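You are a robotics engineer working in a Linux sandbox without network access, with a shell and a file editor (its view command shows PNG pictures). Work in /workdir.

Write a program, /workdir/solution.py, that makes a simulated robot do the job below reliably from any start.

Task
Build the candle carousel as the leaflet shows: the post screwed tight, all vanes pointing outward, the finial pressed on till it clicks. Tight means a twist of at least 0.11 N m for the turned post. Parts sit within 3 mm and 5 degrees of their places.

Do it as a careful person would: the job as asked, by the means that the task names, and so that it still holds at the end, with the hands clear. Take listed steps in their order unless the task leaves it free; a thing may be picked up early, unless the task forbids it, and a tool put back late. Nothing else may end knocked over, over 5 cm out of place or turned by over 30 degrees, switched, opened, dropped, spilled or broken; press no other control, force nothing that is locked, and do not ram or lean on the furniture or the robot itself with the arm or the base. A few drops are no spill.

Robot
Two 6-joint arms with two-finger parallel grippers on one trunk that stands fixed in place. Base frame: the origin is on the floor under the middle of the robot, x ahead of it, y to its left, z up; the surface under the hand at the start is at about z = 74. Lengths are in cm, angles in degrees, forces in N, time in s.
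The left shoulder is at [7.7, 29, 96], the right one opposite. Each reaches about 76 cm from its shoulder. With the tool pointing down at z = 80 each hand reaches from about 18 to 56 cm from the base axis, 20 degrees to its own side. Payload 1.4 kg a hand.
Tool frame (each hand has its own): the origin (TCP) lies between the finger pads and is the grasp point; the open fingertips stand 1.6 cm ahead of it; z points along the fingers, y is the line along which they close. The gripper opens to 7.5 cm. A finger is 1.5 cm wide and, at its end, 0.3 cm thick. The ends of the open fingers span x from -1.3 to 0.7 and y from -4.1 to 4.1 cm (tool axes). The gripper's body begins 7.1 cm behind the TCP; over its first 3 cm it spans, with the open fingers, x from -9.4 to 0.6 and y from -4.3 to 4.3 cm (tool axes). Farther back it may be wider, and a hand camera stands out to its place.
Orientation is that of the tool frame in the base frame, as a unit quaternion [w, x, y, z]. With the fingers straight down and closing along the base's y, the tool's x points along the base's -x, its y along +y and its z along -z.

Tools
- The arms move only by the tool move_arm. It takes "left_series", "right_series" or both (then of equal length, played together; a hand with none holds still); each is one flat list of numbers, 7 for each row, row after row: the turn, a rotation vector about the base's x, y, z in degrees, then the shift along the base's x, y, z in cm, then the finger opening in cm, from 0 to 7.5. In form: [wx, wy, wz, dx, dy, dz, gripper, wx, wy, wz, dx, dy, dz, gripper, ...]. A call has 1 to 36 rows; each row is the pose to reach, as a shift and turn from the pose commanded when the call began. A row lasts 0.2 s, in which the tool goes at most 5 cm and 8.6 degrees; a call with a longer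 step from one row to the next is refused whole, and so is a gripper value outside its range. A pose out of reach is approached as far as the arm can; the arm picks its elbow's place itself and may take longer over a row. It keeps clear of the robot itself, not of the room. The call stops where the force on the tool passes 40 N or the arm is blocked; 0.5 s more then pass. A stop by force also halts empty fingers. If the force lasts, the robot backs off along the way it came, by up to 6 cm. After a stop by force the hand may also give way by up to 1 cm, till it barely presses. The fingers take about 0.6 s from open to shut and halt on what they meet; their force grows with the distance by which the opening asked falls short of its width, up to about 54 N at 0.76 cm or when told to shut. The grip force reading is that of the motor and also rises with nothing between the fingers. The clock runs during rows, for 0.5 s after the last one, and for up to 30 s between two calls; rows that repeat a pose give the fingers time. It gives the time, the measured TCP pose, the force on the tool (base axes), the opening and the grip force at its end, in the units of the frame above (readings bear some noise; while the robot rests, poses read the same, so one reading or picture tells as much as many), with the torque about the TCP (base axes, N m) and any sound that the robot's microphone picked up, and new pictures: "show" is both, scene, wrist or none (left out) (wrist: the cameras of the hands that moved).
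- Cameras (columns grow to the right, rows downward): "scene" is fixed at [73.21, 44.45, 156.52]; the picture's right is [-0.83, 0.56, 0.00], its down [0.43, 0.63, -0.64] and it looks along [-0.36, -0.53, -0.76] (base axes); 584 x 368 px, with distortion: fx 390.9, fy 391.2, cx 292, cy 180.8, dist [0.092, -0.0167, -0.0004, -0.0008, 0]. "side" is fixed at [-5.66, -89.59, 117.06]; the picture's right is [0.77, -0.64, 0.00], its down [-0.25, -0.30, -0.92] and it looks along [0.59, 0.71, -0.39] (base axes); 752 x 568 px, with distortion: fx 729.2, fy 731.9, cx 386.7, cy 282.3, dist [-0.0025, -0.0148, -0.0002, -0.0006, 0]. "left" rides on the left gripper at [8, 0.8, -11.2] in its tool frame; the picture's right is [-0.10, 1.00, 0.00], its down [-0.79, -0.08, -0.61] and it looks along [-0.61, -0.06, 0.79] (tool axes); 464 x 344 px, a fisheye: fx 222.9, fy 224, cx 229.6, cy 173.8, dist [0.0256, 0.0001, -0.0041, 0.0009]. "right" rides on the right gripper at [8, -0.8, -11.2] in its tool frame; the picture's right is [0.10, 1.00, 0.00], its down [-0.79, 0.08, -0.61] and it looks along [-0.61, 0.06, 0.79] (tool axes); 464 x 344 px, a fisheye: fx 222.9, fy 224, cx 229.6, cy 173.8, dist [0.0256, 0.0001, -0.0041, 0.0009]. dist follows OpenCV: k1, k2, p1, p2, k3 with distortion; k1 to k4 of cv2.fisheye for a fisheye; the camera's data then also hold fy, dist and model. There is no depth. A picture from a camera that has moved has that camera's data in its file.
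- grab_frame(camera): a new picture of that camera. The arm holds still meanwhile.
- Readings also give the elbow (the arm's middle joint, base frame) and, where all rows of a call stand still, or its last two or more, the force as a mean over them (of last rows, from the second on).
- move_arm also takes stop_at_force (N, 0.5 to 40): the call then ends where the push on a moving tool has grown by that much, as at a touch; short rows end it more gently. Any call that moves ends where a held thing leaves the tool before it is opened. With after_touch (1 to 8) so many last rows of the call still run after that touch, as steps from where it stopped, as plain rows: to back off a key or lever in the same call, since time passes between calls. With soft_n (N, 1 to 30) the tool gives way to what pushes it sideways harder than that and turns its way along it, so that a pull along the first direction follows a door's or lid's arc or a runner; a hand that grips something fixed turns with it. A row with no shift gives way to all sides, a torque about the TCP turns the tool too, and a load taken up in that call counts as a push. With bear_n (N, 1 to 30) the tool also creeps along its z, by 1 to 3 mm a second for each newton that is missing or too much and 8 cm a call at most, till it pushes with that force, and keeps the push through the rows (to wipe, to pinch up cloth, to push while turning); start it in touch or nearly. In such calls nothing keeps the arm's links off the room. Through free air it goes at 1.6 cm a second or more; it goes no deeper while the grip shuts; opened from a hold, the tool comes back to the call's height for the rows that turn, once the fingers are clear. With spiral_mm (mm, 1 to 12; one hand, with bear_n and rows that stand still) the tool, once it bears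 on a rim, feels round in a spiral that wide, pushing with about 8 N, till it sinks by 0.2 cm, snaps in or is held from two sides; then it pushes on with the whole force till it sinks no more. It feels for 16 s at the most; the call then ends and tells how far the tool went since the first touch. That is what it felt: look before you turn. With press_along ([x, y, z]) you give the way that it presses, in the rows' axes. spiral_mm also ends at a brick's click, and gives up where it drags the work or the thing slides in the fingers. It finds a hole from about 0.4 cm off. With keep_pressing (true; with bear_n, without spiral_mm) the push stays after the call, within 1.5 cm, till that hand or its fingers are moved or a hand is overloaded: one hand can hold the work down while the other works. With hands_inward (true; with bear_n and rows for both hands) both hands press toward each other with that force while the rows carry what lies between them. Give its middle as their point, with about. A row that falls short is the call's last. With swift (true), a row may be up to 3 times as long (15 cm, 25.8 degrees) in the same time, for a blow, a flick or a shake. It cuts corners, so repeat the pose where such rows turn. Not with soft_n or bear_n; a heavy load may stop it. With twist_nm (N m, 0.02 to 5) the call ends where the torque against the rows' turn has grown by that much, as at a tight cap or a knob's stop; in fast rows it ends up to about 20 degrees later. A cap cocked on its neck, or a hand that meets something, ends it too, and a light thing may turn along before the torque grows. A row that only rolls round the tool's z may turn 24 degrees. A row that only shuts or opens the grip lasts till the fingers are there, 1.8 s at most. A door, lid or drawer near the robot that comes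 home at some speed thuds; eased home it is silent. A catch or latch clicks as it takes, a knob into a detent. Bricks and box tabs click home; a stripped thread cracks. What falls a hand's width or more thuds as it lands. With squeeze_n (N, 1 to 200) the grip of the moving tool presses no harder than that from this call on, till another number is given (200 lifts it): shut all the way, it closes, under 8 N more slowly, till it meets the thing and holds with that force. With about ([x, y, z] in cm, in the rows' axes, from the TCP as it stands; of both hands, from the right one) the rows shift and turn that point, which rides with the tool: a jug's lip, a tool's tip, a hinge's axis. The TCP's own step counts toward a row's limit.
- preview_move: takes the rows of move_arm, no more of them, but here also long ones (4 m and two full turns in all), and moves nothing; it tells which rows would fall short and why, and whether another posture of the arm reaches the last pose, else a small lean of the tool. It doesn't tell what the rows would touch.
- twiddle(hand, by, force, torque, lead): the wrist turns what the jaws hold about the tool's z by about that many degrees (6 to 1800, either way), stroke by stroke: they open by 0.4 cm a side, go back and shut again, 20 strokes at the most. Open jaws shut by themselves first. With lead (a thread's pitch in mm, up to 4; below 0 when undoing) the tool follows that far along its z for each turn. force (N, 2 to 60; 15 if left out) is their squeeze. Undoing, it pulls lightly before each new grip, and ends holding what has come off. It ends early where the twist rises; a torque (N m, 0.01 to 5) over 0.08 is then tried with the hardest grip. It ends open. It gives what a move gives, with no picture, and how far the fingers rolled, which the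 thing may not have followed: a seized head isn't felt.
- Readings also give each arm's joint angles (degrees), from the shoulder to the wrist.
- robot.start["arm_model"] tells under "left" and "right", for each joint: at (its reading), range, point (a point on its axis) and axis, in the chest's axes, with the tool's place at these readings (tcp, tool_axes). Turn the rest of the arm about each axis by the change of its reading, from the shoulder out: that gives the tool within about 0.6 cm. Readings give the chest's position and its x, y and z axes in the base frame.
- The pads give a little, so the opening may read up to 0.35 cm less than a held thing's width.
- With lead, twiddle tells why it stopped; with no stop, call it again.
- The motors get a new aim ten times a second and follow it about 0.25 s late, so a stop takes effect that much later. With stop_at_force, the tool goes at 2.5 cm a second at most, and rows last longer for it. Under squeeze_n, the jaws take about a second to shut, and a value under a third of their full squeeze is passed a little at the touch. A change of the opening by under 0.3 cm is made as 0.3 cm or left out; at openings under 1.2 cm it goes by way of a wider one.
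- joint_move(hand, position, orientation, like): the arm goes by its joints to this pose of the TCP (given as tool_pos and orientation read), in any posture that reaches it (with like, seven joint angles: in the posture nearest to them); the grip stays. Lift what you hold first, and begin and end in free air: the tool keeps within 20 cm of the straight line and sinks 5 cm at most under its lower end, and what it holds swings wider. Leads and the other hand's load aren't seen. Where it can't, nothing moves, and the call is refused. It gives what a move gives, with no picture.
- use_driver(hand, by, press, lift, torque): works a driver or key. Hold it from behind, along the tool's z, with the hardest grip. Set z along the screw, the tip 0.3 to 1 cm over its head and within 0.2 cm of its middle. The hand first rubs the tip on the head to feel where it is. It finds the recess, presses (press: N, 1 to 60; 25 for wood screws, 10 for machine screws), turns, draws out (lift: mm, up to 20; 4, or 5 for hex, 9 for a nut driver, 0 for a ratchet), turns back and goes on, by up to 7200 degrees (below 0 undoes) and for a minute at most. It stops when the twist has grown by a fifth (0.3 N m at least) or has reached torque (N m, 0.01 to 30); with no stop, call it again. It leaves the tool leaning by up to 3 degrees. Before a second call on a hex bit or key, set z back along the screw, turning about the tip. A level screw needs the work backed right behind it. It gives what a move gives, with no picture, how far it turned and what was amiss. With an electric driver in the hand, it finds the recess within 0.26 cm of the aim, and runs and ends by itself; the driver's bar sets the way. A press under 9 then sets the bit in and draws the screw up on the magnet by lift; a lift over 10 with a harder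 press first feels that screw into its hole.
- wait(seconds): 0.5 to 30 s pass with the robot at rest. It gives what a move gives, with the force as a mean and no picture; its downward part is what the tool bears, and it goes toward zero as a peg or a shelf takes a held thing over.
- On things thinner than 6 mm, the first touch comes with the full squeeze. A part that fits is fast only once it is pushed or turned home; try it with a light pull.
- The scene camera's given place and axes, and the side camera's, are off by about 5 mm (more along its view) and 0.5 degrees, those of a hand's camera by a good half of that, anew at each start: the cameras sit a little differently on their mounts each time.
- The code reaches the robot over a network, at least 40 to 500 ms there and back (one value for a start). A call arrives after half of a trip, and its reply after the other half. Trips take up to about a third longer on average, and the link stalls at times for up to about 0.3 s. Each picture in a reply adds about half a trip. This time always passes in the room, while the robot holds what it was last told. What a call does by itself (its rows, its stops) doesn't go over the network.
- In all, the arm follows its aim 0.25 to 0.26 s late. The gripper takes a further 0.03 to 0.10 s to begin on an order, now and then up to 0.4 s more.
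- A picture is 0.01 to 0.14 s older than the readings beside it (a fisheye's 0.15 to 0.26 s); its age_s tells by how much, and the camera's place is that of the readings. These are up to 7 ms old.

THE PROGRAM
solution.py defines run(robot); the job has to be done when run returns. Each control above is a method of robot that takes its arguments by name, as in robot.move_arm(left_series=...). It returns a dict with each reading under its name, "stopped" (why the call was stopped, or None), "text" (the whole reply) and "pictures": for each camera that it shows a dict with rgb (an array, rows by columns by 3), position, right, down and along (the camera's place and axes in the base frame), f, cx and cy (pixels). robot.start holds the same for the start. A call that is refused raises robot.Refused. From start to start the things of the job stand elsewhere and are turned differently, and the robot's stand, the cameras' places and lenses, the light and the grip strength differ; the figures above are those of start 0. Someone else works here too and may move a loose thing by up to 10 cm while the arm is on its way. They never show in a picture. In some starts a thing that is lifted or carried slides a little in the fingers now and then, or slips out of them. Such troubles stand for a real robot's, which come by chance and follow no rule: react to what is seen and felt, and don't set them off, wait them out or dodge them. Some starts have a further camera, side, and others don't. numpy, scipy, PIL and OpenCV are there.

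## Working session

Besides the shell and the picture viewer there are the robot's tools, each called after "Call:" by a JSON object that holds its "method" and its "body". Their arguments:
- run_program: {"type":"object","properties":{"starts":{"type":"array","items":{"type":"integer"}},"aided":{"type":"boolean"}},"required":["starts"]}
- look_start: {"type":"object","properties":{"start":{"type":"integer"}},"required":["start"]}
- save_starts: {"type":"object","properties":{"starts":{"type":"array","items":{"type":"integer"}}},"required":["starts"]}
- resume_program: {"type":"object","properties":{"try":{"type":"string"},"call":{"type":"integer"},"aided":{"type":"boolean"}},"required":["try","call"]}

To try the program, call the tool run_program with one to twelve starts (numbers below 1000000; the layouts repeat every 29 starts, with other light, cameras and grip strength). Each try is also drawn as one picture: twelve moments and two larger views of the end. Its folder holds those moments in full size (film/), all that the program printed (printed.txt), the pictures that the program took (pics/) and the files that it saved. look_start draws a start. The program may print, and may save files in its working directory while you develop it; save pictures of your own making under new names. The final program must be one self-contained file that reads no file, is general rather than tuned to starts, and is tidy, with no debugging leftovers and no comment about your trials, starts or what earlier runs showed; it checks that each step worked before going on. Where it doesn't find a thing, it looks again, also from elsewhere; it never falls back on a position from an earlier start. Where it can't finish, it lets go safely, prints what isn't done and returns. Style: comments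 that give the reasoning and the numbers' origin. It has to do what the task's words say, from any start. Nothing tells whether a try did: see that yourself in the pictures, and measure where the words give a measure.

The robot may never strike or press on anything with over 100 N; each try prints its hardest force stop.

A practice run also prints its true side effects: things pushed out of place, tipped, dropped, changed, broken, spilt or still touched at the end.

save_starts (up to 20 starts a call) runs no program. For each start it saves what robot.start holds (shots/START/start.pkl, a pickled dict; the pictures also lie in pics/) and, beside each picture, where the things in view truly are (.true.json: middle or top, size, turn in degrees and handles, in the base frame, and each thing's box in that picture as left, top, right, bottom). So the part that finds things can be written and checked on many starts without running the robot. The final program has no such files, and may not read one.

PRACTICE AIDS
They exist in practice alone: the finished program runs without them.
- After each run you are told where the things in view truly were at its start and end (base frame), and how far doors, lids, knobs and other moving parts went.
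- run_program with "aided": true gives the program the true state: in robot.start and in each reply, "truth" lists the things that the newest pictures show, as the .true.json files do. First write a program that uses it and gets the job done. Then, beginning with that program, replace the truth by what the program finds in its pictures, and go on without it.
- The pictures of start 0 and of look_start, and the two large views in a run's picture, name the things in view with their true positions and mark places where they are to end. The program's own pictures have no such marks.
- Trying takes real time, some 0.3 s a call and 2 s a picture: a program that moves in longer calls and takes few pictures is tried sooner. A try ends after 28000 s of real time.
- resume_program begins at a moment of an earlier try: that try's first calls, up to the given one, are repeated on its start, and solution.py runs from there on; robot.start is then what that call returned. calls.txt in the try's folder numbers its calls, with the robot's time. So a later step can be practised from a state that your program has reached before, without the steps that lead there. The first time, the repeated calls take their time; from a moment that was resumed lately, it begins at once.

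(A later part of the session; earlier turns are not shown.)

```bash
cd /workdir && sed -n 10,18p src/30_arm.py; cat src/50_vision.py src/55_search.py
```

```text
USUAL_ERRORS = np.r_[np.zeros(12), 0, 0.02, 0.05, 0.6, 0.5, 0, np.zeros(6), -0.15, -0.06, -0.04, -0.12, -0.15, -0.11]
ERROR_SPREAD = np.r_[1.0, 1.2, 0.4, 0.4, 0.4, 0.5, 0.8, 1.2, 1.2, 2, 2, 3, 1e-3, 0.05, 0.08, 0.3, 0.3, 1e-3,
                     0.3, 0.3, 0.3, 0.25, 0.25, 0.4, np.full(6, 0.05)]
# A moving joint trails its aim by about so many degrees (friction over stiffness).
FRICTION = np.array([0.48, 1.6, 1.05, 1.0, 0.9, 0.7])
STIFFNESS = np.radians([80, 80, 80, 10, 10, 10])    # N m per degree
ROW_CM, ROW_DEGREES, ROWS = 4.8, 8.2, 36            # just inside move_arm's limits




# ---------------------------------------------------------------------------------------------
# Seeing: the shapes' edges are laid over the hand cameras' pictures and shifted till they fit.
# ---------------------------------------------------------------------------------------------

# How far a camera may be from where the calibrated arm puts it, in degrees and cm.
CAMERA_DOUBT = np.array([0.15, 0.15, 0.15, 0.08, 0.08, 0.08])


class View:
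    """One picture of a hand camera, with the state of the robot when it was taken."""

    def __init__(self, picture, arm, other_arm):
        self.image = cv2.GaussianBlur(np.ascontiguousarray(picture["rgb"][..., :3]), (0, 0), 0.6)
        self.focal = np.array([picture["f"], picture.get("fy", picture["f"])])
        self.centre, self.dist = np.array([picture["cx"], picture["cy"]]), np.array(picture["dist"], float)
        self.arm, self.read, self.play, self.gap = arm, arm.read.copy(), arm.play.copy(), arm.gap
        self.fix, self.slip = arm.fix, np.zeros(6)
        self.place()
        robot = Solids.join([arm.solids(camera=False), other_arm.solids(), TRUNK])
        self.robot = robot.at(inverse(arm.pose @ arm.camera))

    def place(self):
        self.model = self.fix @ self.arm.camera_for(self.read, self.play, self.arm.errors)
        self.pose = self.model @ motion(self.slip)

    def project(self, P):
        """Pixels for points in the camera's frame (OpenCV's fisheye model)."""
        r = np.hypot(P[..., 0], P[..., 1]) + 1e-9
        t = np.arctan2(r, P[..., 2])
        t2, k = np.minimum(t * t, 2.5), self.dist
        bend = t * (1 + t2 * (k[0] + t2 * (k[1] + t2 * (k[2] + t2 * k[3]))))
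        return P[..., :2] * (bend / r)[..., None] * self.focal + self.centre

    def framed(self, P, uv):
        """Whether points lie in the picture and in the lens' sharp circle, 66 degrees round."""
        size = np.array(self.image.shape[1::-1])
        return ((uv > 4) & (uv < size - 5)).all(-1) & (P[..., 2] > 0.4 * norm(P))

    def sample(self, uv):
        """Colours at pixels (rows, columns, 2)."""
        uv = uv.astype(np.float32)
        return cv2.remap(self.image, uv[..., 0], uv[..., 1], cv2.INTER_LINEAR,
                         borderMode=cv2.BORDER_REPLICATE).astype(np.float32)

    def colours(self, points):
        """The colours at points of the room, and whether each is in the picture, clear of the robot."""
        P = moved(inverse(self.pose), points)
        uv = self.project(P)
        seen = self.framed(P, uv)
        seen[seen] = ~self.robot.hide(P[seen], np.zeros(3))
        pixel = np.where(seen[:, None], uv + 0.5, 0).astype(int)
        return self.image[pixel[:, 1], pixel[:, 0]].astype(np.float32), seen

    def open_mat(self):
        """For each pixel, how many pixels off the nearest one is that doesn't show the mat."""
        mat = is_mat(self.image.astype(np.float32)).astype(np.uint8)
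        mat = cv2.morphologyEx(mat, cv2.MORPH_CLOSE, np.ones((2, 2), np.uint8))
        across, down = np.radians(grid(np.arange(-70, 71, 1.5), np.arange(-54, 55, 1.5)))
        off = np.hypot(across, down)
        rays = 150 * np.c_[np.sinc(off / np.pi) * across, np.sinc(off / np.pi) * down, np.cos(off)]
        for u, v in self.project(rays[self.robot.hide(rays, np.zeros(3))]):    # black plastic can look blue
            cv2.circle(mat, (int(u), int(v)), 9, 0, -1)
        return cv2.distanceTransform(mat, cv2.DIST_L2, 3)

    def outline(self, thing, scene):
        """The thing's visible edges: their points (camera frame), pixels, outward normals, and
        which of them lie on its outline."""
        shape, A = thing.shape, inverse(self.pose) @ thing.pose
        sight = unit(inverse(A)[:3, 3] - shape.points)
        a, b = (sight * shape.face).sum(1), (sight * shape.other_face).sum(1)
        outer = (a * b < 0) & (shape.sharp != RIM)
        k = np.flatnonzero(outer | ((shape.sharp == CREASE) & (a > 0.1) & (b > 0.1)) | ((shape.sharp == RIM) & (a > 0.3)))
        P = moved(A, shape.points[k] + 0.04 * sight[k])
        uv = self.project(P)
        keep = self.framed(P, uv)
        keep[keep] = ~self.robot.hide(P[keep], np.zeros(3))
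        keep[keep] = ~scene.hide(moved(self.pose, P[keep]), self.pose[:3, 3])
        k, P, uv = k[keep], P[keep], uv[keep]
        along = unit(self.project(P + 0.02 * shape.along[k] @ A[:3, :3].T) - uv)
        normal = np.c_[along[:, 1], -along[:, 0]]
        outward = self.project(P + 0.02 * unit(shape.face[k] + shape.other_face[k]) @ A[:3, :3].T) - uv
        return P, uv, normal * np.where((normal * outward).sum(1) < 0, -1, 1)[:, None], outer[k]

    def edges(self, uv, normal, outer, reach):
        """How far along each normal the picture's edge lies, and how clear it is (0 to 1).

        Beyond 3 pixels the nearest edge is often a wrong one, so the outline is first shifted as a
        whole to where it meets most."""
        steps = np.arange(-reach - 2, reach + 3)
        line = uv[:, None] + normal[:, None] * steps[:, None]
        aside = 0.8 * np.c_[normal[:, 1], -normal[:, 0]][:, None]
        a, b = self.sample(line + aside), self.sample(line - aside)
        colour = (a + b) / 2
        step = norm(colour[:, 2:] - colour[:, :-2])
        clear = np.maximum(step - norm(a - b)[:, 1:-1] - 3, 0)[:, 1:-1]
        clear = clear / (clear + 10) * ~(outer[:, None] & is_mat(colour[:, :-4]) & is_mat(colour[:, 1:-3]))
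        steps, rows, expected = steps[2:-2], np.arange(len(uv)), np.zeros(len(uv))
        if reach > 3:
            moves = np.stack(grid(steps, steps), -1)
            moves = moves[norm(moves) <= reach]
            met = clear[rows, np.rint(moves @ normal.T).astype(int) + reach].mean(1)
            expected = normal @ moves[np.argmax(met * (1 - 0.25 * (norm(moves) / reach) ** 2))]
        peak = (step[:, 1:-1] >= step[:, :-2]) & (step[:, 1:-1] >= step[:, 2:])
        score = clear * peak * np.exp(-0.5 * ((steps - expected[:, None]) / min(2.0, reach / 2)) ** 2)
        k = score.argmax(1)
        before, at, after = step[rows, k], step[rows, k + 1], step[rows, k + 2]
        offset = steps[k] + np.clip(0.5 * (before - after) / np.minimum(before - 2 * at + after, -1e-6), -0.5, 0.5)
        agrees = 1 / (1 + ((offset - expected) / min(2.0, reach / 2.5)) ** 2) ** 2
        return offset, (clear * peak)[rows, k], agrees

    def slopes(self, P, normal):
        """Pixels along the normals for each cm that the points move (camera frame)."""
        uv = self.project(P)
        return np.stack([((self.project(P + 1e-3 * e) - uv) * normal).sum(1) * 1e3 for e in np.eye(3)], 1)


def is_mat(rgb):
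    """The bench's mat is blue and all the parts are warm; this holds in shade and under a colour cast."""
    return rgb[..., 2] - rgb[..., 0] > 0.06 * (rgb[..., 2] + rgb[..., 0] + 15)


def twist_slopes(F, points, slopes):
    """How the edges move for a small motion() in the frame F."""
    local = slopes @ F[:3, :3]
    return np.c_[np.radians(np.cross(moved(inverse(F), points), local)), local]


def support(views, thing, scene):
    """The share of a thing's visible edges that the pictures bear out, and how many there are."""
    found = total = 0
    for view in views:
        _, uv, normal, outer = view.outline(thing, scene)
        if len(uv):
            offset, clear, _ = view.edges(uv, normal, outer, 2)
            weight = np.where(outer, 1.0, 0.4)      # a crease shows only in a favourable light
            found += (weight * np.minimum(clear * 2.5, 1) * np.exp(-0.5 * (offset / 0.9) ** 2)).sum()
            total += weight.sum()
    return found / max(total, 1e-9), total


def adjust(views, doubts, things, reaches, landmarks=(), beliefs=None, camera_doubt=CAMERA_DOUBT):
    """Fit the poses of the things in doubts, and the cameras' own, to the pictures' edges.

    doubts gives each such thing's six spreads; landmarks count as known; things may hide others.
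    With beliefs, {arm: (mean, information)}, the arms' errors are fitted too; with no camera_doubt
    the cameras stay as they are. Each of the reaches is one round's search range in pixels."""
    free, arms = list(doubts), list(beliefs or ())
    first = 6 * (len(views) + len(free))
    holder = {view.arm.held: k for k, view in enumerate(views) if view.arm.held is not None}
    # A held thing moves in the tool's frame, a fitted one in its host's, any other in the room's.
    kept_as = {t: "in_hand" if t in holder else "seat" if t.host else "pose" for t in free}
    start = {t: getattr(t, kept_as[t]) for t in free}
    pivot = {t: np.eye(4) if t in holder else shift(*moved(start[t], t.shape.middle[None])[0]) for t in free}
    state = np.zeros((len(free), 6))

    def place():
        for view in views:
            view.place()
        for t, x in zip(free, state):
            setattr(t, kept_as[t], pivot[t] @ motion(x) @ inverse(pivot[t]) @ start[t])
        for t, k in holder.items():
            t.pose = views[k].pose @ inverse(views[k].arm.camera) @ t.in_hand
        carry_along(things)

    place()
    for reach in reaches:
        H = np.zeros((first + 30 * len(arms),) * 2)
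        g = np.zeros(len(H))
        scene = Solids.join(t.solids() for t in things)
        for k, view in enumerate(views):
            own = 6 * k + np.arange(6)
            if view.arm in arms:
                nudged = view.fix @ view.arm.camera_for(view.read, view.play, view.arm.errors + 1e-3 * np.eye(30))
                chain = numbers(inverse(view.model) @ nudged).T * 1e3
            for t in free + list(landmarks):
                if angle(t.middle - view.pose[:3, 3], view.pose[:3, 2]) > 75 and t.shape.size < 6:
                    continue
                P, uv, normal, outer = view.outline(t, scene)
                if len(P) < 6:
                    continue
                offset, clear, agrees = view.edges(uv, normal, outer, reach)
                # Half a pixel of noise; neighbours along an edge err alike, so many count as 80.
                weight = clear * agrees * min(1, 80 / len(P)) / 0.5 ** 2
                points, slopes = moved(view.pose, P), view.slopes(P, normal) @ view.pose[:3, :3].T
                blocks = [(own, -twist_slopes(view.pose, points, slopes))]
                if view.arm in arms:
                    blocks.append((first + 30 * arms.index(view.arm) + np.arange(30), blocks[0][1] @ chain))
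                if t in holder:
                    blocks.append((6 * holder[t] + np.arange(6), twist_slopes(views[holder[t]].pose, points, slopes)))
                for mover in (m for m in t.line() if m in doubts):
                    F = mover.pose @ inverse(getattr(mover, kept_as[mover])) @ pivot[mover]
                    blocks.append((6 * (len(views) + free.index(mover)) + np.arange(6), twist_slopes(F, points, slopes)))
                index, J = np.concatenate([b[0] for b in blocks]), np.hstack([b[1] for b in blocks])
                np.add.at(H, np.ix_(index, index), J.T @ (J * weight[:, None]))
                np.add.at(g, index, J.T @ (weight * offset))
        now = np.concatenate([view.slip for view in views] + list(state))
        if camera_doubt is None:
            now[:6 * len(views)] = 0
        spreads = [np.full(6, 1e-5) if camera_doubt is None else camera_doubt] * len(views)
        firm = np.concatenate(spreads + [doubts[t] for t in free]) ** -2.0
        firm /= 1 + (now ** 2 * firm) / 16      # a belief that proves far off is given up by degrees
        H[np.arange(first), np.arange(first)] += firm
        g[:first] -= firm * now
        for k, arm in enumerate(arms):
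            part = slice(first + 30 * k, first + 30 * k + 30)
            H[part, part] += beliefs[arm][1]
            g[part] -= beliefs[arm][1] @ (arm.errors - beliefs[arm][0])
        step = np.linalg.solve(H, g)
        for k, view in enumerate(views):
            view.slip = view.slip + step[6 * k:6 * k + 6]
        state += step[6 * len(views):first].reshape(len(free), 6)
        for k, arm in enumerate(arms):
            arm.errors = arm.errors + step[first + 30 * k:first + 30 * k + 30]
        place()


def seat_from_fingers(views):
    """How the camera sits on its hand, from the outline of the dark fingers in its pictures.

    Returns a belief about the arm's errors, as a mean and an information matrix."""
    outer = [(0.63, 0.17, 1.51), (0.63, 0.67, -1.27), (0.63, 2.13, -4.8)]
    inner = [(-0.69, 0, 1.51), (-1.84, 0, 0.23), (-4.03, 0, -3.2)]
    lines = [(*pair, 10, (0, 1, 0)) for pair in zip(outer, outer[1:])] + [((0.56, 0.05, 1.51), (0.56, 0.2, 1.51), 3, UP)]
    lines += [(*pair, 9, (-1, 0, 0)) for pair in zip(inner, inner[1:])]
    model = np.array([(np.add(a, part * np.subtract(b, a)), unit(np.subtract(b, a)), out)
                      for a, b, count, out in lines for part in (np.arange(count) + 0.5) / count])
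    seat, prior = np.zeros(6), np.diag(ERROR_SPREAD[SEAT] ** -2.0)
    for reach in (18, 18, 18, 18, 8, 8, 8, 4, 4, 4):
        H, g = prior.copy(), -prior @ seat
        for view in views:
            edge = model + np.array([[0, view.gap / 2, 0], [0, 0, 0], [0, 0, 0]])
            edge = np.vstack([edge, edge * [1, -1, 1]])
            A = inverse(view.arm.mount @ motion(seat))
            P = moved(A, edge[:, 0])
            uv = view.project(P)
            along, out = (view.project(P + 0.02 * edge[:, k] @ A[:3, :3].T) - uv for k in (1, 2))
            normal = unit(np.c_[along[:, 1], -along[:, 0]])
            normal *= np.sign((normal * out).sum(1))[:, None]
            steps, rows = np.arange(-reach, reach + 1), np.arange(len(P))
            colour = view.sample(uv[:, None] + normal[:, None] * np.arange(-reach - 4, reach + 5)[:, None])
            light, tinted = colour.max(2), np.ptp(colour, axis=2) > 14
            rise = light[:, 2:] - light[:, :-2]
            fits = (rise[:, 3:-3] >= np.maximum(rise[:, 2:-4], rise[:, 4:-2])) & ~tinted[:, :-8] & tinted[:, 8:]
            score = (fits & (light[:, :-8] < 100)) * np.clip(rise[:, 3:-3], 0, 40) * np.exp(-(steps / reach) ** 2 * 1.5)
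            k = score.argmax(1)
            before, at, after = rise[rows, k + 2], rise[rows, k + 3], rise[rows, k + 4]
            offset = steps[k] + np.clip(0.5 * (before - after) / np.minimum(before - 2 * at + after, -1e-6), -0.5, 0.5)
            weight = (score.max(1) > 0) * np.clip((at - 8) / 15, 0, 1) / (1 + (offset * 3 / reach) ** 2) ** 2
            weight /= 0.3 ** 2 * len(views)
            J = -twist_slopes(np.eye(4), P, view.slopes(P, normal))
            H += J.T @ (J * weight[:, None])
            g += J.T @ (weight * offset)
        seat += np.linalg.solve(H, g)
    mean, information = USUAL_ERRORS.copy(), np.diag(ERROR_SPREAD ** -2.0)
    mean[SEAT], information[SEAT, SEAT] = seat, H
    return mean, information


# ---------------------------------------------------------------------------------------------
# Finding loose parts: carve away all that shows mat, then try the shapes in what is left.
# ---------------------------------------------------------------------------------------------

def attitudes(kind, usual):
    """The usual ways for a part to rest, or all ways to lean; so dense that an end is under 1 cm off."""
    if kind == "base" or usual:
        stands = np.eye(4)[None][:kind in ("base", "hub", "socket", "finial")]
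        return np.concatenate([stands] + ([turn(Z, np.arange(0, 360, 5)) @ LIES[kind]] if kind in LIES else []))
    if kind == "vane":
        yaw, pitch, roll = grid(np.arange(0, 360, 10), np.arange(-38, 33, 10), np.arange(-82, 270, 20))
        return turn(Z, yaw) @ turn(Y, pitch) @ turn(X, roll)
    if kind == "post":
        yaw, tilt = grid(np.arange(0, 360, 5), np.arange(70, 111, 5))
    else:
        yaw, tilt = grid(np.arange(0, 360, 15), np.arange(10, 171, 10))
    return turn(Z, yaw) @ turn(Y, tilt)


class Carving:
    """The layer over the bench in small cubes, each with how far at least it is from any thing."""
    STEP = 0.4

    def __init__(self, views, bench, low, high):
        self.views, self.bench = views, bench
        self.low = np.array([low[0], low[1], TABLE - 0.6])
        axes = [np.arange(a, b, self.STEP) for a, b in zip(self.low, (high[0], high[1], TABLE + 7.5))]
        self.size = np.array([len(a) for a in axes])
        # One picture may err, as at a glint, so the second largest distance counts.
        largest, self.far = np.zeros((2, self.size.prod()), np.float32)
        looks = np.zeros(len(largest), int)
        for view in views:
            distances = view.open_mat()
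            undecided = np.flatnonzero(self.far < 0.9)
            for k in np.array_split(undecided, 1 + len(undecided) // 100000):
                P = moved(inverse(view.pose), self.points(k))
                uv = view.project(P)
                seen = view.framed(P, uv)
                k, (u, v) = k[seen], np.rint(uv[seen]).astype(int).T
                far = np.maximum(distances[v, u] - 1.5, 0) * norm(P[seen]) / view.focal[0]
                self.far[k] = np.maximum(self.far[k], np.minimum(largest[k], far))
                largest[k] = np.maximum(largest[k], far)
                looks[k] += 1
        self.far = np.maximum(self.far, largest / 2)
        self.far.reshape(self.size)[..., 0] = 9     # under the bench top
        self.solid = np.exp(-(self.far / 0.3) ** 2)
        self.known = np.zeros(len(self.far), bool)
        # Seeds are cubes that stand against the mat in some picture, and that no known thing explains.
        self.seeds = np.flatnonzero((self.far < 0.1) & (looks >= 2))
        over = moved(inverse(bench.pose), self.points(self.seeds))
        self.seeds = self.seeds[(over[:, 0] > -1) & (np.abs(over[:, 1]) < BENCH_HALF_WIDTH - 1) & (over[:, 2] > 0.3)
                                & (FURNITURE.clearance(spheres(over)[:, None]) > 1)]
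        self.grounds, self.odd = [], []
        for view in views:
            points, eye = self.points(self.seeds), view.pose[:3, 3]
            ground = eye + (points - eye) * ((eye[2] - TABLE - 0.05) / np.maximum(eye[2] - points[:, 2], 0.1))[:, None]
            x, y, _ = moved(inverse(bench.pose), ground).T
            odd = (x > 0.5) & (x < BENCH_DEPTH - 8) & (np.abs(y) < BENCH_HALF_WIDTH - 1.5)
            odd[odd] = view.colours(ground[odd])[1]
            self.grounds.append(ground)
            self.odd.append(odd)
        self.explain(Solids.join([bench.solids(), FURNITURE.at(bench.pose).grown(1.5)]))

    def points(self, index):
        return self.low + self.STEP * np.stack(np.unravel_index(index, self.size), -1)

    def index(self, points):
        cell = np.rint((points - self.low) / self.STEP).astype(int)
        return np.ravel_multi_index(np.moveaxis(cell, -1, 0), self.size, mode="clip")

    def explain(self, solids):
        """Take note of something that is known to be there."""
        self.known[self.seeds[solids.clearance(spheres(self.points(self.seeds))[:, None]) < -0.1]] = True
        for view, ground, odd in zip(self.views, self.grounds, self.odd):
            odd[odd] = ~solids.grown(0.35).hide(ground[odd], view.pose[:3, 3])

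    def unexplained(self, least=2):
        return self.points(self.seeds[np.sum(self.odd, 0) >= least])

    def guesses(self, kind, count, usual):
        """The likeliest poses of such a part: its skin in what is left, its halo in what is gone."""
        shape, poses, seeds = SHAPES[kind], attitudes(kind, usual), self.unexplained()
        poses[:, :3, 3] = -poses[:, :3, :3] @ shape.middle
        marks, halo = moved(poses, shape.marks), moved(poses, shape.halo)
        fits, odd, found = np.where(self.known, 0, self.solid), np.zeros(self.size), []
        odd.flat[self.seeds] = np.minimum(np.sum(self.odd, 0) / 4, 1)
        explains = fits * (0.4 + 0.6 * ndimage.maximum_filter(odd, 3).ravel())
        for at in range(0, len(poses), 100):
            lift = seeds[:, 2] - TABLE + marks[at:at + 100, :, 2].min(1)[:, None]
            i, j = np.nonzero((lift > -0.35) & (lift < (0.35 if usual else 2.4)))
            i += at
            for mark in range(8):
                keep = self.far[self.index(seeds[j] + marks[i, mark])] < 0.7
                i, j = i[keep], j[keep]
            i, j = (a[::1 + len(i) // 10000] for a in (i, j))
            score = (explains[self.index(seeds[j, None] + marks[i])].mean(1)
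                     - 0.6 * fits[self.index(seeds[j, None] + halo[i])].mean(1))
            found.append(np.c_[score, i, j][np.argsort(-score)[:3000]])
        found = np.vstack(found)
        i, j = found[np.argsort(-found[:, 0]), 1:].astype(int).T
        poses = shift(*seeds[j].T) @ poses[i]
        ends = moved(poses, shape.marks[:6] if kind == "vane" else np.outer([0, 2], shape.middle))
        out = []
        while len(poses) and len(out) < count:
            out.append(poses[0])
            other = norm(ends - ends[0]).max(1) > 1.6
            poses, ends = poses[other], ends[other]
        return out

    def allows(self, thing):
        marks = moved(thing.pose, thing.shape.marks)
        inside = ((marks > self.low) & (marks < self.low + self.STEP * self.size)).all(1)
        return inside.any() and np.mean(self.far[self.index(marks[inside])] < 0.6) > 0.85


def telling_views(views, thing, scene, count):
    """Those views that see the thing largest and from the most different sides."""
    points, tells = moved(thing.pose, thing.shape.marks[:12]), []
    for view in views:
        eye = view.pose[:3, 3]
        share = (view.colours(points)[1] & ~scene.hide(points, eye)).mean()
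        ray = thing.middle - eye
        tells.append(share * (np.eye(3) - np.outer(unit(ray), unit(ray))) / norm(ray) ** 2)
    tells, known, chosen = np.array(tells), 1e-4 * np.eye(3), []
    for _ in range(count):
        k = np.argmax(np.linalg.det(known + tells))
        if tells[k].any():
            chosen.append(views[k])
        known, tells[k] = known + tells[k], 0
    return chosen


def turn_to_holes(views, thing):
    """Turn a base or hub about its axis till its holes lie on the darkest spots."""
    holes = BASE_HOLES if thing.kind == "base" else HUB_HOLES
    yaws = np.arange(0, 360 / len(holes), 2.0)
    points = (thing.pose @ turn(Z, yaws)[:, None] @ holes)[..., :3, 3]
    dark = np.zeros(len(yaws))
    for view in views:
        rgb, seen = view.colours(points.reshape(-1, 3))
        if seen.any():
            light = rgb[:, 0] / max(np.median(rgb[seen, 0]), 1)
            dark += (seen * np.clip(1 - light, 0, 0.6)).reshape(len(yaws), -1).sum(1)
    thing.pose = thing.pose @ turn(Z, yaws[np.argmax(ndimage.uniform_filter1d(dark, 3, mode="wrap"))])


def settle(views, thing, others):
    """Fit a guess to the pictures. Returns the share of its edges that they bear out."""
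    scene = Solids.join(t.solids() for t in others)
    views = telling_views(views, thing, scene, 6)
    if len(views) < 2:
        return 0.0
    things = others + [thing]
    upright = thing.tilt < 1 and thing.pose[2, 3] < TABLE + 0.36
    adjust(views, {thing: 2 * (STANDING if upright else LYING)}, things, [8, 6, 4, 3], camera_doubt=None)
    if upright or thing.kind in ("base", "hub") and thing.tilt < 4 and abs(thing.pose[2, 3] - TABLE) < 0.3:
        thing.pose = frame(thing.pose[:3, 0], UP, np.r_[thing.pose[:2, 3], TABLE])
        if thing.kind in ("base", "hub"):
            turn_to_holes(views, thing)
        adjust(views, {thing: STANDING}, things, [4, 3, 2], camera_doubt=None)
    share, count = support(views, thing, Solids.join([scene, thing.solids()]))
    if thing.kind == "vane":    # the blade looks alike both ways round; the peg's place must not show mat
        peg = [view.colours(moved(thing.pose, box((0,), (0,), (-0.5, -1.0)))) for view in views]
        share -= 0.4 * np.mean([is_mat(rgb) & seen for rgb, seen in peg])
    return share * min(1, count / 60)


def overlaps(thing, others):
    """Whether a guess lies for a good part inside something known."""
    inner = spheres(moved(thing.pose, thing.shape.marks))[:, None]
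    return np.mean(Solids.join(t.solids() for t in others).clearance(inner) < 0.2) > 0.5


def find_parts(views, bench, known, low, high):
    """The parts that are not among the known ones, as far as these views show them between two corners."""
    carving, found, doubtful = Carving(views, bench, low, high), [], []
    for thing in known:
        carving.explain(thing.solids())
    seats = {"taper": bench.pose @ TAPER_RACK_SEATS, "vane": bench.pose @ VANE_RACK_HOLES,
             "socket": bench.pose @ SOCKET_RACK_HOLES @ shift(z=-DISH)}
    # A vane or taper that is turned end over end about its middle looks much the same.
    twins = {"vane": BLADE @ turn(X, 180) @ inverse(BLADE), "taper": shift(z=6.3) @ turn(X, 180)}

    def missing(kind):
        return COUNTS[kind] - sum(t.kind == kind for t in known + found)

    def take(thing):
        found.append(thing)
        carving.explain(thing.solids())

    for usual in (True, False):
        for kind in filter(missing, COUNTS):
            for pose in list(seats.get(kind, ())) * usual + carving.guesses(kind, 3 * missing(kind) + 5, usual):
                tries = [Thing(kind, pose)]
                if not missing(kind) or overlaps(tries[0], known + found) or not carving.allows(tries[0]):
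                    continue
                shares = [settle(views, tries[0], [bench] + known + found)]
                while kind in twins and len(tries) < 3 and shares[-1] == max(shares) > 0.25:
                    tries.append(Thing(kind, tries[-1].pose @ twins[kind]))
                    shares.append(settle(views, tries[-1], [bench] + known + found))
                if overlaps(tries[np.argmax(shares)], known + found):
                    continue
                if max(shares) > 0.66:
                    take(tries[np.argmax(shares)])
                else:
                    doubtful.append((max(shares), tries[np.argmax(shares)]))
                tries[np.argmax(shares)].share = max(shares)
    for share, thing in sorted(doubtful, key=lambda pair: -pair[0]):
        if share > 0.48 and missing(thing.kind) and not overlaps(thing, known + found):
            take(thing)
    find_parts.rest = [(round(a, 2), t.kind) for a, t in sorted(doubtful, key=lambda pair: -pair[0]) if not overlaps(t, known + found)][:3]
    return found, carving.unexplained(max(2, len(views) // 4))
```

```bash
cd /workdir && cat src/60_cell.py src/70_survey.py src/75_grasps.py
```

```text
# ---------------------------------------------------------------------------------------------
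# The work cell: moving the arms among the things, and taking pictures of them.
# ---------------------------------------------------------------------------------------------

SWEEP = np.array([0.75, 0.7, 0.6, 0.42, 0.3, 0.2])  # cm that the hand sweeps for each joint's degree
REST = np.array([-8.0, -5, 95, 72, 90, 0])          # joints with the hand raised, out to its own side
BERTH = 1.3                                         # cm kept from everything on the way


class Cell:
    def __init__(self, robot):
        self.robot = robot
        self.arms = [Arm(name, robot.start) for name in SIDES]
        self.bench, self.parts = None, []
        self.clutter = Solids.around()      # what was seen but is none of the parts
        self.random = np.random.default_rng(0)
        self.lens = View(robot.start["pictures"]["left"], *self.arms)

    def other(self, arm):
        return self.arms[arm is self.arms[0]]

    def things(self):
        return [self.bench] + self.parts

    def obstacles(self, arm=None, but=()):
        """All that the arm could touch, the other arm included, less the things named."""
        solids = [TRUNK, self.clutter] + [t.solids() for t in self.parts if t not in but and not (arm and arm.held is t)]
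        if self.bench is None:      # till the bench is found, keep high and near
            solids.append(Solids.around(box((15, 100), (-90, 90), (70, 85)), box((56, 100), (-90, 90), (70, 104)),
                                        box((0, 100), (50, 90), (70, 160))))
        else:
            solids += [FURNITURE.at(self.bench.pose)] + [self.bench.solids()] * (self.bench not in but)
        return Solids.join(solids + ([self.other(arm).solids()] if arm else []))

    @staticmethod
    def load(arm):
        return None if arm.held is None else carried(arm.held.in_hand, arm.held.shape.skin)

    @staticmethod
    def room(arm, joints, scene, gap=None, load=None):
        """How far the arm, at each of these joint angles, stays from the scene, the bench top and itself."""
        balls = arm.spheres(joints, gap, load)
        F = arm.frames(joints)
        hand = moved(F[-1], np.array([(8, 0, -11.2), (0, 0, 0), (-4.4, 0, -7)]))
        upper, fore = moved(inverse(F[1]), hand), moved(inverse(F[2]), hand)
        to_upper = norm(upper - np.clip(upper, 0, [0, 0, UPPER_ARM])).min(-1) - 10
        to_fore = norm(fore - np.clip(fore, [0, 0, FOREARM[2]], FOREARM)).min(-1) - 7
        return np.min([scene.clearance(balls), (balls[..., 2] - balls[..., 3]).min(-1) - TABLE, to_upper, to_fore], 0)

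    # ----- moving -----

    def note(self, reply):
        for arm in self.arms:
            arm.take(reply)
            if arm.held is not None:
                arm.held.pose = arm.pose @ arm.held.in_hand
        return reply

    def send(self, arm, aims, **options):
        """Play these aims. A stop by force, by a block or by a slip leaves the aim where the arm is."""
        aims = arm.rows(aims)
        for at in range(0, len(aims), ROWS):
            reply = self.note(self.robot.move_arm(**arm.series(aims[at:at + ROWS]), **options))
            arm.aim = aims[at:at + ROWS][-1]
            if reply["stopped"]:
                arm.aim, arm.strain = arm.read.copy(), np.zeros(6)
                raise Stopped(f"the {arm.name} arm was stopped: {reply['stopped']}")
            if "out of reach" in reply["text"]:
                trace("OUT OF REACH", arm.aim)
                self.renew_aim(arm)
        return reply

    def renew_aim(self, arm):
        """Rows count from the commanded pose, which is unknown once a row fell short; this sets it anew."""
        T = links(arm.side, arm.read)[-1]
        x, y, z, w = Rotation.from_matrix(T[:3, :3]).as_quat()
        arm.aim, arm.strain = arm.read.copy(), np.zeros(6)
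        try:
            self.note(self.robot.joint_move(hand=arm.name, position=T[:3, 3].tolist(), orientation=[w, x, y, z],
                                            like=np.insert(arm.read, 2, 0).tolist()))
        except self.robot.Refused as refusal:
            raise Failed(f"the {arm.name} arm can't go on from its pose: {refusal}")

    def follow(self, arm, path, learn=True, push=0.0, **options):
        """Go through these true joint angles, one for each row, pushing down with so many newtons."""
        before = arm.joints
        aims, way, run = arm.aims_for(path)
        strain = arm.strain_for(path, -push * UP)
        ramp = np.minimum(np.arange(1, len(path) + 1) / min(len(path), 5), 1)[:, None]
        aims += ramp * strain + (1 - ramp) * arm.strain
        arm.strain = strain[-1]
        reply = self.send(arm, np.vstack([aims, aims[-1]]), **options)
        # The gears' play is taken up in the way that a joint last truly moved.
        arm.play = np.where(run > 0.8, way, np.clip(arm.play + (arm.joints - before) / 0.12, -1, 1))
        miss = path[-1] - arm.joints
        if learn and not push:      # friction and sag change with the posture, so the leads are kept up to date
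            miss = np.clip(miss, -0.6, 0.6) * (run > 0.8)
            arm.lead += miss * np.where(np.array([[-1], [1]]) == way, 0.4, 0.15)
        self.note(reply)
        return reply

    def glide(self, arm, T, step=0.5, **options):
        """Take the tool straight to the pose T."""
        way = numbers(inverse(arm.pose) @ T)
        path = arm.solve(between(arm.pose, T, max(2, int(np.ceil(max(norm(way[3:]), norm(way[:3]) / 5) / step)))))
        if spare_range(path).min() < -5:
            raise Failed(f"the {arm.name} arm can't reach that far")
        return self.follow(arm, path, **options)

    def trim(self, arm, T, point=np.zeros(3), within=(0.6, 0.6, 1.0, 0.06, 0.06, 0.1), tries=4):
        """Bring a point of the tool to where it is at the tool pose T, within the given turns and
        shifts (base axes). A joint that moves lands about 0.14 degrees off, so each try uses those
        few joints that promise the least error."""
        for attempt in range(tries + 1):
            now = moved(arm.pose, point[None])[0]
            error = np.r_[numbers(T @ inverse(arm.pose))[:3], moved(T, point[None])[0] - now] / within
            if np.abs(error).max() < 1 or attempt == tries:
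                return np.abs(error).max()
            points, axes = joint_axes(arm.side, arm.joints)
            J = np.c_[axes, np.radians(np.cross(axes, now - points))].T / np.array(within)[:, None]
            choices = []
            for used in np.stack(grid(*[(False, True)] * 6), -1)[1:]:
                step = np.zeros(6)
                step[used] = np.linalg.lstsq(J[:, used], error, rcond=None)[0]
                stuck = np.maximum(0.25 - np.abs(step), 0)      # a short step may not break away at all
                choices.append((norm(error - J @ step) ** 2 + (used * (0.14 ** 2 + stuck ** 2) * (J * J).sum(0)).sum(), step))
            step = min(choices, key=lambda choice: choice[0])[1]
            self.follow(arm, arm.joints + np.outer([0.1, 0.55, 1], step), learn=False)

    def route(self, arm, goal, scene):
        """Joint angles, row by row, on a free way to the goal; None if there is none."""
        start, load = arm.joints, self.load(arm)
        ends = np.array([start, goal])
        end_room = self.room(arm, ends, scene, load=load) - 0.1

        def leg(a, b):
            q = a + np.linspace(0, 1, int(np.abs(b - a) @ SWEEP / 1.5) + 2)[:, None] * (b - a)
            room = self.room(arm, q, scene, load=load)
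            need = np.minimum((end_room + 0.12 * np.abs(q[:, None] - ends) @ SWEEP).min(1), BERTH)
            return (q, room) if (room >= need).all() else None

        T = arm.frames(ends)[-1]
        vias = [arm.solve(shift(z=z) @ T @ shift(z=-back)) for z, back in ((4, 0), (9, 0), (15, 0), (0, 5), (6, 7))]
        vias += [ends - [0, lift, 0, 0, 0, 0] for lift in (10, 22, 35)]
        nodes, legs = ends, {}
        for extra in (np.zeros((0, 6)), np.vstack(vias + [REST]), 60, 150):
            if np.isscalar(extra):
                extra = np.vstack(vias)[self.random.integers(2 * len(vias), size=extra)] + self.random.normal(0, 16, (extra, 6))
            extra = extra[spare_range(extra) > 0]
            if len(extra):
                nodes = np.vstack([nodes, extra[self.room(arm, extra, scene, load=load) > BERTH]])
            cost = cdist(nodes * SWEEP, nodes * SWEEP) + 3
            for _ in range(40):
                for pair in (pair for pair, found in legs.items() if found is None):
                    cost[pair] = 0
                came_from, chain = dijkstra(cost, indices=0, return_predecessors=True)[1], [1]
                while chain[0] > 0:
                    chain.insert(0, came_from[chain[0]])
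                if chain[0] < 0:
                    break
                for pair in zip(chain, chain[1:]):
                    if pair not in legs:
                        legs[pair] = leg(*nodes[list(pair)])
                    if legs[pair] is None:
                        break
                else:
                    return self.paced(*(np.concatenate([legs[p][k] for p in zip(chain, chain[1:])]) for k in (0, 1)), load)
        return None

    @staticmethod
    def paced(q, room, load):
        """Rows along a way: the lagging joints cut corners, so they are short where room is scarce."""
        gone = np.r_[0, np.cumsum(np.abs(np.diff(q, axis=0)) @ SWEEP + 1e-9)]
        stride = np.minimum(0.8 + 2.0 * np.maximum(ndimage.minimum_filter1d(room, 7), 0), 7 if load is None else 5)
        stride = np.minimum(stride, np.minimum(2 + gone, 0.8 + 0.6 * (gone[-1] - gone)))
        rows = np.r_[0, np.cumsum(np.diff(gone) / stride[1:])]
        at = np.linspace(0, rows[-1], int(rows[-1]) + 2)[1:]
        return np.stack([np.interp(at, rows, angles) for angles in q.T], -1)

    def travel(self, arm, goal, but=()):
        """Go to these joint angles by a free way. Tells whether there was one."""
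        path = self.route(arm, goal, self.obstacles(arm, but))
        if path is None:
            return False
        self.follow(arm, path)
        if np.abs(arm.joints - goal) @ SWEEP > 6:
            raise Failed(f"the {arm.name} arm fell short of its goal")
        return True

    def rest(self, arm):
        if np.abs(arm.joints - REST) @ SWEEP > 5 and not self.travel(arm, REST):
            raise Failed(f"the {arm.name} arm has no free way back")

    # ----- looking -----

    def snap(self, arm):
        picture = self.robot.grab_frame(camera=arm.name)["pictures"][arm.name]
        return View(picture, arm, self.other(arm))

    def in_sight(self, cameras, points):
        """For camera poses and points: whether each lies in the part of the picture that the hand
        leaves free, and what the look tells of its place, as an information matrix."""
        P = moved(inverse(cameras), points)
        uv = self.lens.project(P)
        across, down = np.moveaxis((uv - self.lens.centre) / self.lens.focal, -1, 0)
        free = self.lens.framed(P, uv) & ((down < -0.15) | (np.abs(across) > 0.62 + 0.7 * down))
        ray = points - cameras[:, None, :3, 3]
        tells = (np.eye(3) - unit(ray)[..., None] * unit(ray)[..., None, :]) / (norm(ray)[..., None, None] / 20) ** 2
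        return free, tells * free[..., None, None]

    def viewpoint(self, arm, points, known, distance, unhidden=None, shun=()):
        """Move the arm's camera to where it adds most to what is known of the points.

        known holds an information matrix for each point and is brought up to date. With unhidden,
        solids, a point counts only where these leave it in sight. The solids in shun are kept clear of."""
        count, draw = 4000, self.random.uniform
        targets = points[self.random.integers(len(points), size=count)]
        away = turn(Z, draw(0, 360, count)) @ turn(Y, draw(5, 78, count))
        cameras = (shift(*targets.T) @ away @ shift(z=draw(*distance, count)) @ turn(X, 180) @ turn(Z, draw(0, 360, count))
                   @ turn(X, -draw(12, 32, count)) @ turn(Y, draw(-22, 22, count)))
        joints = arm.solve(cameras @ inverse(arm.camera))
        good = np.flatnonzero(spare_range(joints) > 0)[:400]
        scene = Solids.join([self.obstacles(arm), *shun])
        good = good[self.room(arm, joints[good], scene, load=self.load(arm)) > 2.5] if len(good) else good
        if not len(good):
            return False
        tells = self.in_sight(cameras[good], points)[1]
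        if unhidden is not None:
            tells *= np.array([~unhidden.hide(points, eye) for eye in cameras[good, :3, 3]])[..., None, None]
        floor = known + 0.02 * np.eye(3)
        gain = (np.linalg.slogdet(floor + tells)[1] - np.linalg.slogdet(floor)[1]).sum(1)
        worth = gain * (1 - 0.0012 * np.abs(joints[good] - arm.joints) @ SWEEP)
        for k in np.argsort(-worth)[:5]:
            if gain[k] > 0 and self.travel(arm, joints[good[k]]):
                known += tells[k]
                return True
        return False


# ---------------------------------------------------------------------------------------------
# The survey: find the bench, calibrate the arms on it, then find the parts.
# ---------------------------------------------------------------------------------------------

def find_bench(views):
    """The bench's pose to a cm or two, from its racks against the mat, in uncalibrated pictures."""
    xs, ys = np.arange(5, 80, 0.5), np.arange(-80, 80, 0.5)
    px, py = np.meshgrid(np.arange(-3, 26, 0.5), np.arange(-48, 48, 0.5), indexing="ij")
    outside = np.min([np.maximum(np.abs(px - T[0, 3]) - half_x, np.abs(py - T[1, 3]) - half_y)
                      for T, half_x, half_y, _ in RACKS], 0)
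    wood, mat = (outside < 0) | (px < -1), ((outside > 1) & (outside < 4)) | ((px > 1.5) & (px < 4))
    pattern = (wood / wood.sum() - mat / mat.sum()).astype(np.float32)
    total = 0
    for view in views:
        rgb, seen = view.colours(box(xs, ys, (TABLE + 1,)))
        plan = (seen * np.where(is_mat(rgb), -1, 1)).reshape(len(xs), len(ys)).astype(np.float32)
        total = total + cv2.dilate(cv2.matchTemplate(plan, pattern, cv2.TM_CCORR), np.ones((5, 5)))
    i, j = np.unravel_index(np.argmax(cv2.GaussianBlur(total, (0, 0), 2)), total.shape)
    return shift(xs[i] - px[0, 0], ys[j] - py[0, 0], TABLE)


def swing_onto(view, bench):
    """Turn an uncalibrated camera, by up to 8 degrees each way, till the racks' outline has mat outside it."""
    P, uv, normal, outer = view.outline(bench, bench.solids())
    if outer.sum() < 20:
        return
    P, normal = P[outer], normal[outer]
    # The bench's front edge is the one outline that has its mat on the inside.
    sign = np.where(moved(inverse(bench.pose) @ view.pose, P)[:, 0] < 1, -1, 1)
    across = 4 * unit(view.slopes(P, normal)) * (sign * norm(P) / view.focal[0])[:, None]
    mat = cv2.GaussianBlur(is_mat(view.image.astype(np.float32)).astype(np.float32), (0, 0), 2)
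    turns = np.stack(grid(np.arange(-7, 7.1), np.arange(-7, 7.1), np.arange(-8, 8.1, 2), 0, 0, 0), -1)
    sides = []
    for side in (P + across, P - across):
        uv = view.project(moved(motion(-turns), side[::2])).astype(np.float32)
        sides.append(cv2.remap(mat, uv[..., 0], uv[..., 1], cv2.INTER_NEAREST, borderMode=cv2.BORDER_REPLICATE))
    view.slip = turns[np.argmax((sides[0] - sides[1]).mean(1) - 0.001 * (turns ** 2).sum(1))]
    view.place()


class Survey(Cell):
    def calibrate(self, reaches, camera_doubt=CAMERA_DOUBT):
        doubts = {self.bench: np.array([1e-3, 1e-3, 0.5, 3, 3, 1e-3])}
        doubts.update({t: t.doubt for t in self.parts})
        adjust(self.views, doubts, self.things(), reaches, beliefs=self.beliefs, camera_doubt=camera_doubt)

    def sweep(self, points, known, count, distance):
        for _ in range(count):
            for arm in self.arms:
                arm.fix = np.eye(4)
                if arm.held is None and self.viewpoint(arm, points, known, distance):
                    self.views.append(self.snap(arm))

    def lock_on(self):
        """Find the bench and calibrate both arms on its racks."""
        for arm in self.arms:
            self.rest(arm)
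        self.views = []
        points = box(np.arange(30, 56, 6), np.arange(-54, 55, 6), (TABLE,))
        known = np.zeros((len(points), 3, 3))
        for _ in range(3):
            self.bench = None
            self.sweep(points, known, 4, (24, 32))
            self.beliefs = {arm: seat_from_fingers([v for v in self.views if v.arm is arm]) for arm in self.arms}
            for view in self.views:
                view.arm.errors, view.slip = self.beliefs[view.arm][0].copy(), np.zeros(6)
                view.place()
            self.bench = Thing("bench", find_bench(self.views))
            for view in self.views:
                swing_onto(view, self.bench)
            for turn_doubt, reach in ((3, 8), (1.5, 6), (0.8, 5), (0.4, 4)):
                self.calibrate([reach] * 2, CAMERA_DOUBT * turn_doubt / CAMERA_DOUBT[0])
            for view in self.views:     # one that locked on wrongly starts afresh from the common fit
                view.slip = np.zeros(6)
            self.calibrate([8, 5, 3, 2])
            shares = [support([v for v in self.views if v.arm is arm], self.bench, self.bench.solids())[0] for arm in self.arms]
            if min(shares) > 0.45:
                return
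        raise Failed("the bench with its racks was not found")

    def bench_points(self, spacing, z=1.0):
        """Points over the bench that an arm can reach."""
        points = moved(self.bench.pose, box(np.arange(0, 58, spacing), np.arange(-63, 64, spacing), (z,)))
        near = cdist(points[:, :2], [(6, 30), (6, -30)]).min(1) < 76
        return points[near & (FURNITURE.at(self.bench.pose).clearance(spheres(points)[:, None]) > 0)]

    def missing(self):
        return [kind for kind, count in COUNTS.items() if sum(t.kind == kind for t in self.parts) < count]

    def search(self, centre=None, radius=14):
        """Look for the missing parts round a place, or all over the bench."""
        low, high = self.bench.pose[:2, 3] + (-9, -BENCH_HALF_WIDTH), self.bench.pose[:2, 3] + (55, BENCH_HALF_WIDTH)
        points = self.bench_points(6 if centre is None else 3)
        if centre is not None:
            low, high = np.maximum(low, centre[:2] - radius - 6), np.minimum(high, centre[:2] + radius + 6)
            points = points[np.argsort(norm(points[:, :2] - centre[:2]))[:int(radius ** 2 / 3)]]
        # Till they are found, the whole layer that they may fill is kept clear of.
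        height = 8.5 if "taper" in self.missing() else 5.5
        self.clutter = Solids.around(box(*zip(low, high), (TABLE, TABLE + height)))
        known = np.zeros((len(points), 3, 3))
        if self.parts:
            self.views = []
        else:
            known = self.in_sight(np.array([view.pose for view in self.views]), points)[1].sum(0)
        self.sweep(points, known, (7 if centre is None else 4), (20, 30) if centre is None else (16, 26))
        self.clutter = Solids.around()
        if self.parts:
            for view in self.views:
                adjust([view], {}, self.things(), [5, 3, 2], self.things())
        else:
            self.calibrate([8, 5, 3, 2])
        found, rest = find_parts(self.views, self.bench, [t for t in self.parts if t.in_hand is None], low, high)
        self.parts += found
        return rest

    def recover(self, centre=None):
        """Find whatever is missing: near where it was, then anywhere, then at what is left unexplained."""
        for attempt in range(5):
            if not self.missing():
                return
            rest = self.search(centre)
            centre = rest[self.random.integers(len(rest))] if centre is None and len(rest) else None
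        if self.missing():
            raise Failed("not found: " + ", ".join(self.missing()))

    def survey(self):
        self.lock_on()
        self.search()
        self.calibrate([5, 3, 2])       # once more, now with the parts as marks too
        self.recover()


# ---------------------------------------------------------------------------------------------
# Ways to hold each part: tool poses in the part's frame.
# ---------------------------------------------------------------------------------------------

FINGERTIP = FINGER[0][0]
ROUND = turn(Z, np.arange(0, 360, 15))


class Grasps:
    """For each grasp: the tool's pose, the width between the pads, how much wider the fingers open
    for it, what speaks against it, and whether the part can be fitted in it or only moved."""

    def __init__(self, rows, squeeze, turns=ROUND):
        self.poses, self.width, self.slack, self.cost, self.fits = (np.array(column) for column in zip(*rows))
        self.squeeze, self.turns = squeeze, turns
        self.opening = self.width + self.slack


def pinch(point, closing, approach, past):
    """The tool's pose with its fingertips so far past a point."""
    return frame(np.cross(closing, approach), approach, np.array(point, float)) @ shift(z=past - FINGERTIP)


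def on_axis(pitch, past, height=0.0, floor=None):
    """A grasp of something round, leaning from its axis; with a floor, just above that."""
    T = pinch(height * UP, np.eye(3)[Y], turn(Y, pitch)[:3, :3] @ -UP, past)
    if floor is None:
        return T
    tips = moved(T, FINGER_POINTS[:, :3])
    return shift(z=floor - tips[np.abs(tips[:, 0]) < 4.2, 2].min()) @ T


def vane_grasps():
    """Its block is held by either pair of sides. Lying, it offers only the pair across the blade's
    root, where the fingertips must stop at the blade. To move it, its ends, peg or blade will do."""
    rows, shape = [], SHAPES["vane"]
    face = box((0,), np.linspace(-0.55, 0.55, 8), np.linspace(0.05, 1.67, 12))
    blade = Solids.around(shape.clouds[2])
    for sign in (1, -1):
        closing = sign * np.eye(3)
        for pitch in range(-45, 46, 15):
            T = pinch((-0.1, 0, 1.05), closing[Y], turn(Y, pitch)[:3, :3] @ -UP, 0.45)
            if blade.clearance(carried(T, hand_spheres(1.2))) > 0:
                rows.append((T, 1.18, 1.2, 0.002 * abs(pitch), True))
        for lean in range(10, 81, 10):
            tries = []
            for across, past in zip(*grid(np.arange(-0.6, 0.7, 0.1), np.arange(-0.9, 0.5, 0.05))):
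                T = pinch((0, 0, 0.83), closing[X], turn(X, lean)[:3, :3] @ -UP, past) @ shift(x=across)
                x, _, z = moved(inverse(T), face).T
                covered = (z < FINGERTIP) & (x < FINGER_FRONT) & (x > -0.7 - 0.85 * (FINGERTIP - z))
                if hand_solids(2.0).clearance(carried(inverse(T), spheres(BLADE_ROOT))) > 0.1:
                    tries.append((covered.mean(), T))
            covered, T = max(tries, key=lambda pair: pair[0])
            rows.append((T, 1.38, 1.1, 1.5 - 3 * covered, True))
        for lean in range(0, 360, 15):
            T = pinch((0, 0, 0.15), closing[Z], turn(Z, lean)[:3, :3] @ np.eye(3)[Y], 0.25)
            rows.append((T, 3.15, 1.6, 0.6, False))
        for lean in range(0, 360, 20):
            T = BLADE @ pinch((5.2, 0, 0), closing[Z], turn(Z, lean)[:3, :3] @ np.eye(3)[Y], 0.3)
            if np.cos(np.radians(lean + 90)) < 0.8:
                rows.append((T, 0.2, 1.4, 1.2, False))
    return Grasps(rows, 30, np.eye(4)[None])


BLADE_ROOT = moved(BLADE, box((1.05, 1.2), np.linspace(-0.75, 0.75, 9), (-0.1, 0.1)))
PITCHES = (0, 12, -12, 24, -24, 34, -34, 43, -43, 50, -50, 56, -56)
STEEP = tuple(sign * pitch for pitch in range(30, 151, 10) for sign in (1, -1))
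GRASPS = {
    "base": Grasps([(on_axis(p, 0.5, floor=BASE_TOP + 0.15), 0.46, 1.8, abs(p) / 60, True) for p in PITCHES], 200),
    "hub": Grasps([(on_axis(p, 0.9, floor=HUB_TOP + 0.25), 2.38, 1.8, abs(p) / 90, True) for p in PITCHES], 35),
    "socket": Grasps([(on_axis(p, 0.9, floor=1.55), 1.78, 1.6, abs(p) / 90, True) for p in PITCHES]
                     + [(on_axis(p, 0.5, 2.5), 1.78, 1.6, 1.5, abs(p) < 75) for p in STEEP if 55 < abs(p) < 95], 35),
    "taper": Grasps([(on_axis(p, 1.3, 4.4), 1.36, 1.6, abs(p) / 90, True) for p in PITCHES]
                    + [(on_axis(p, 0.3, 4.0), 1.36, 1.6, 1.5, abs(p) < 75) for p in STEEP], 25),
    # The post is screwed on from above, with the palm just clear of its pin.
    "post": Grasps([(on_axis(0, FINGERTIP, 11.5), 2.6, 1.6, 0, True)]
                   + [(on_axis(p, 0.8, h), 2.62, 1.8, abs(h - 7) / 8, False) for p in STEEP for h in (6, 8, 10)], 200),
    "finial": Grasps([(on_axis(p, 0.6, 1.2), 2.24, 1.6, abs(p) / 90, abs(p) < 65) for p in (0, 15, -15) + STEEP], 200),
    "vane": vane_grasps(),
}
```

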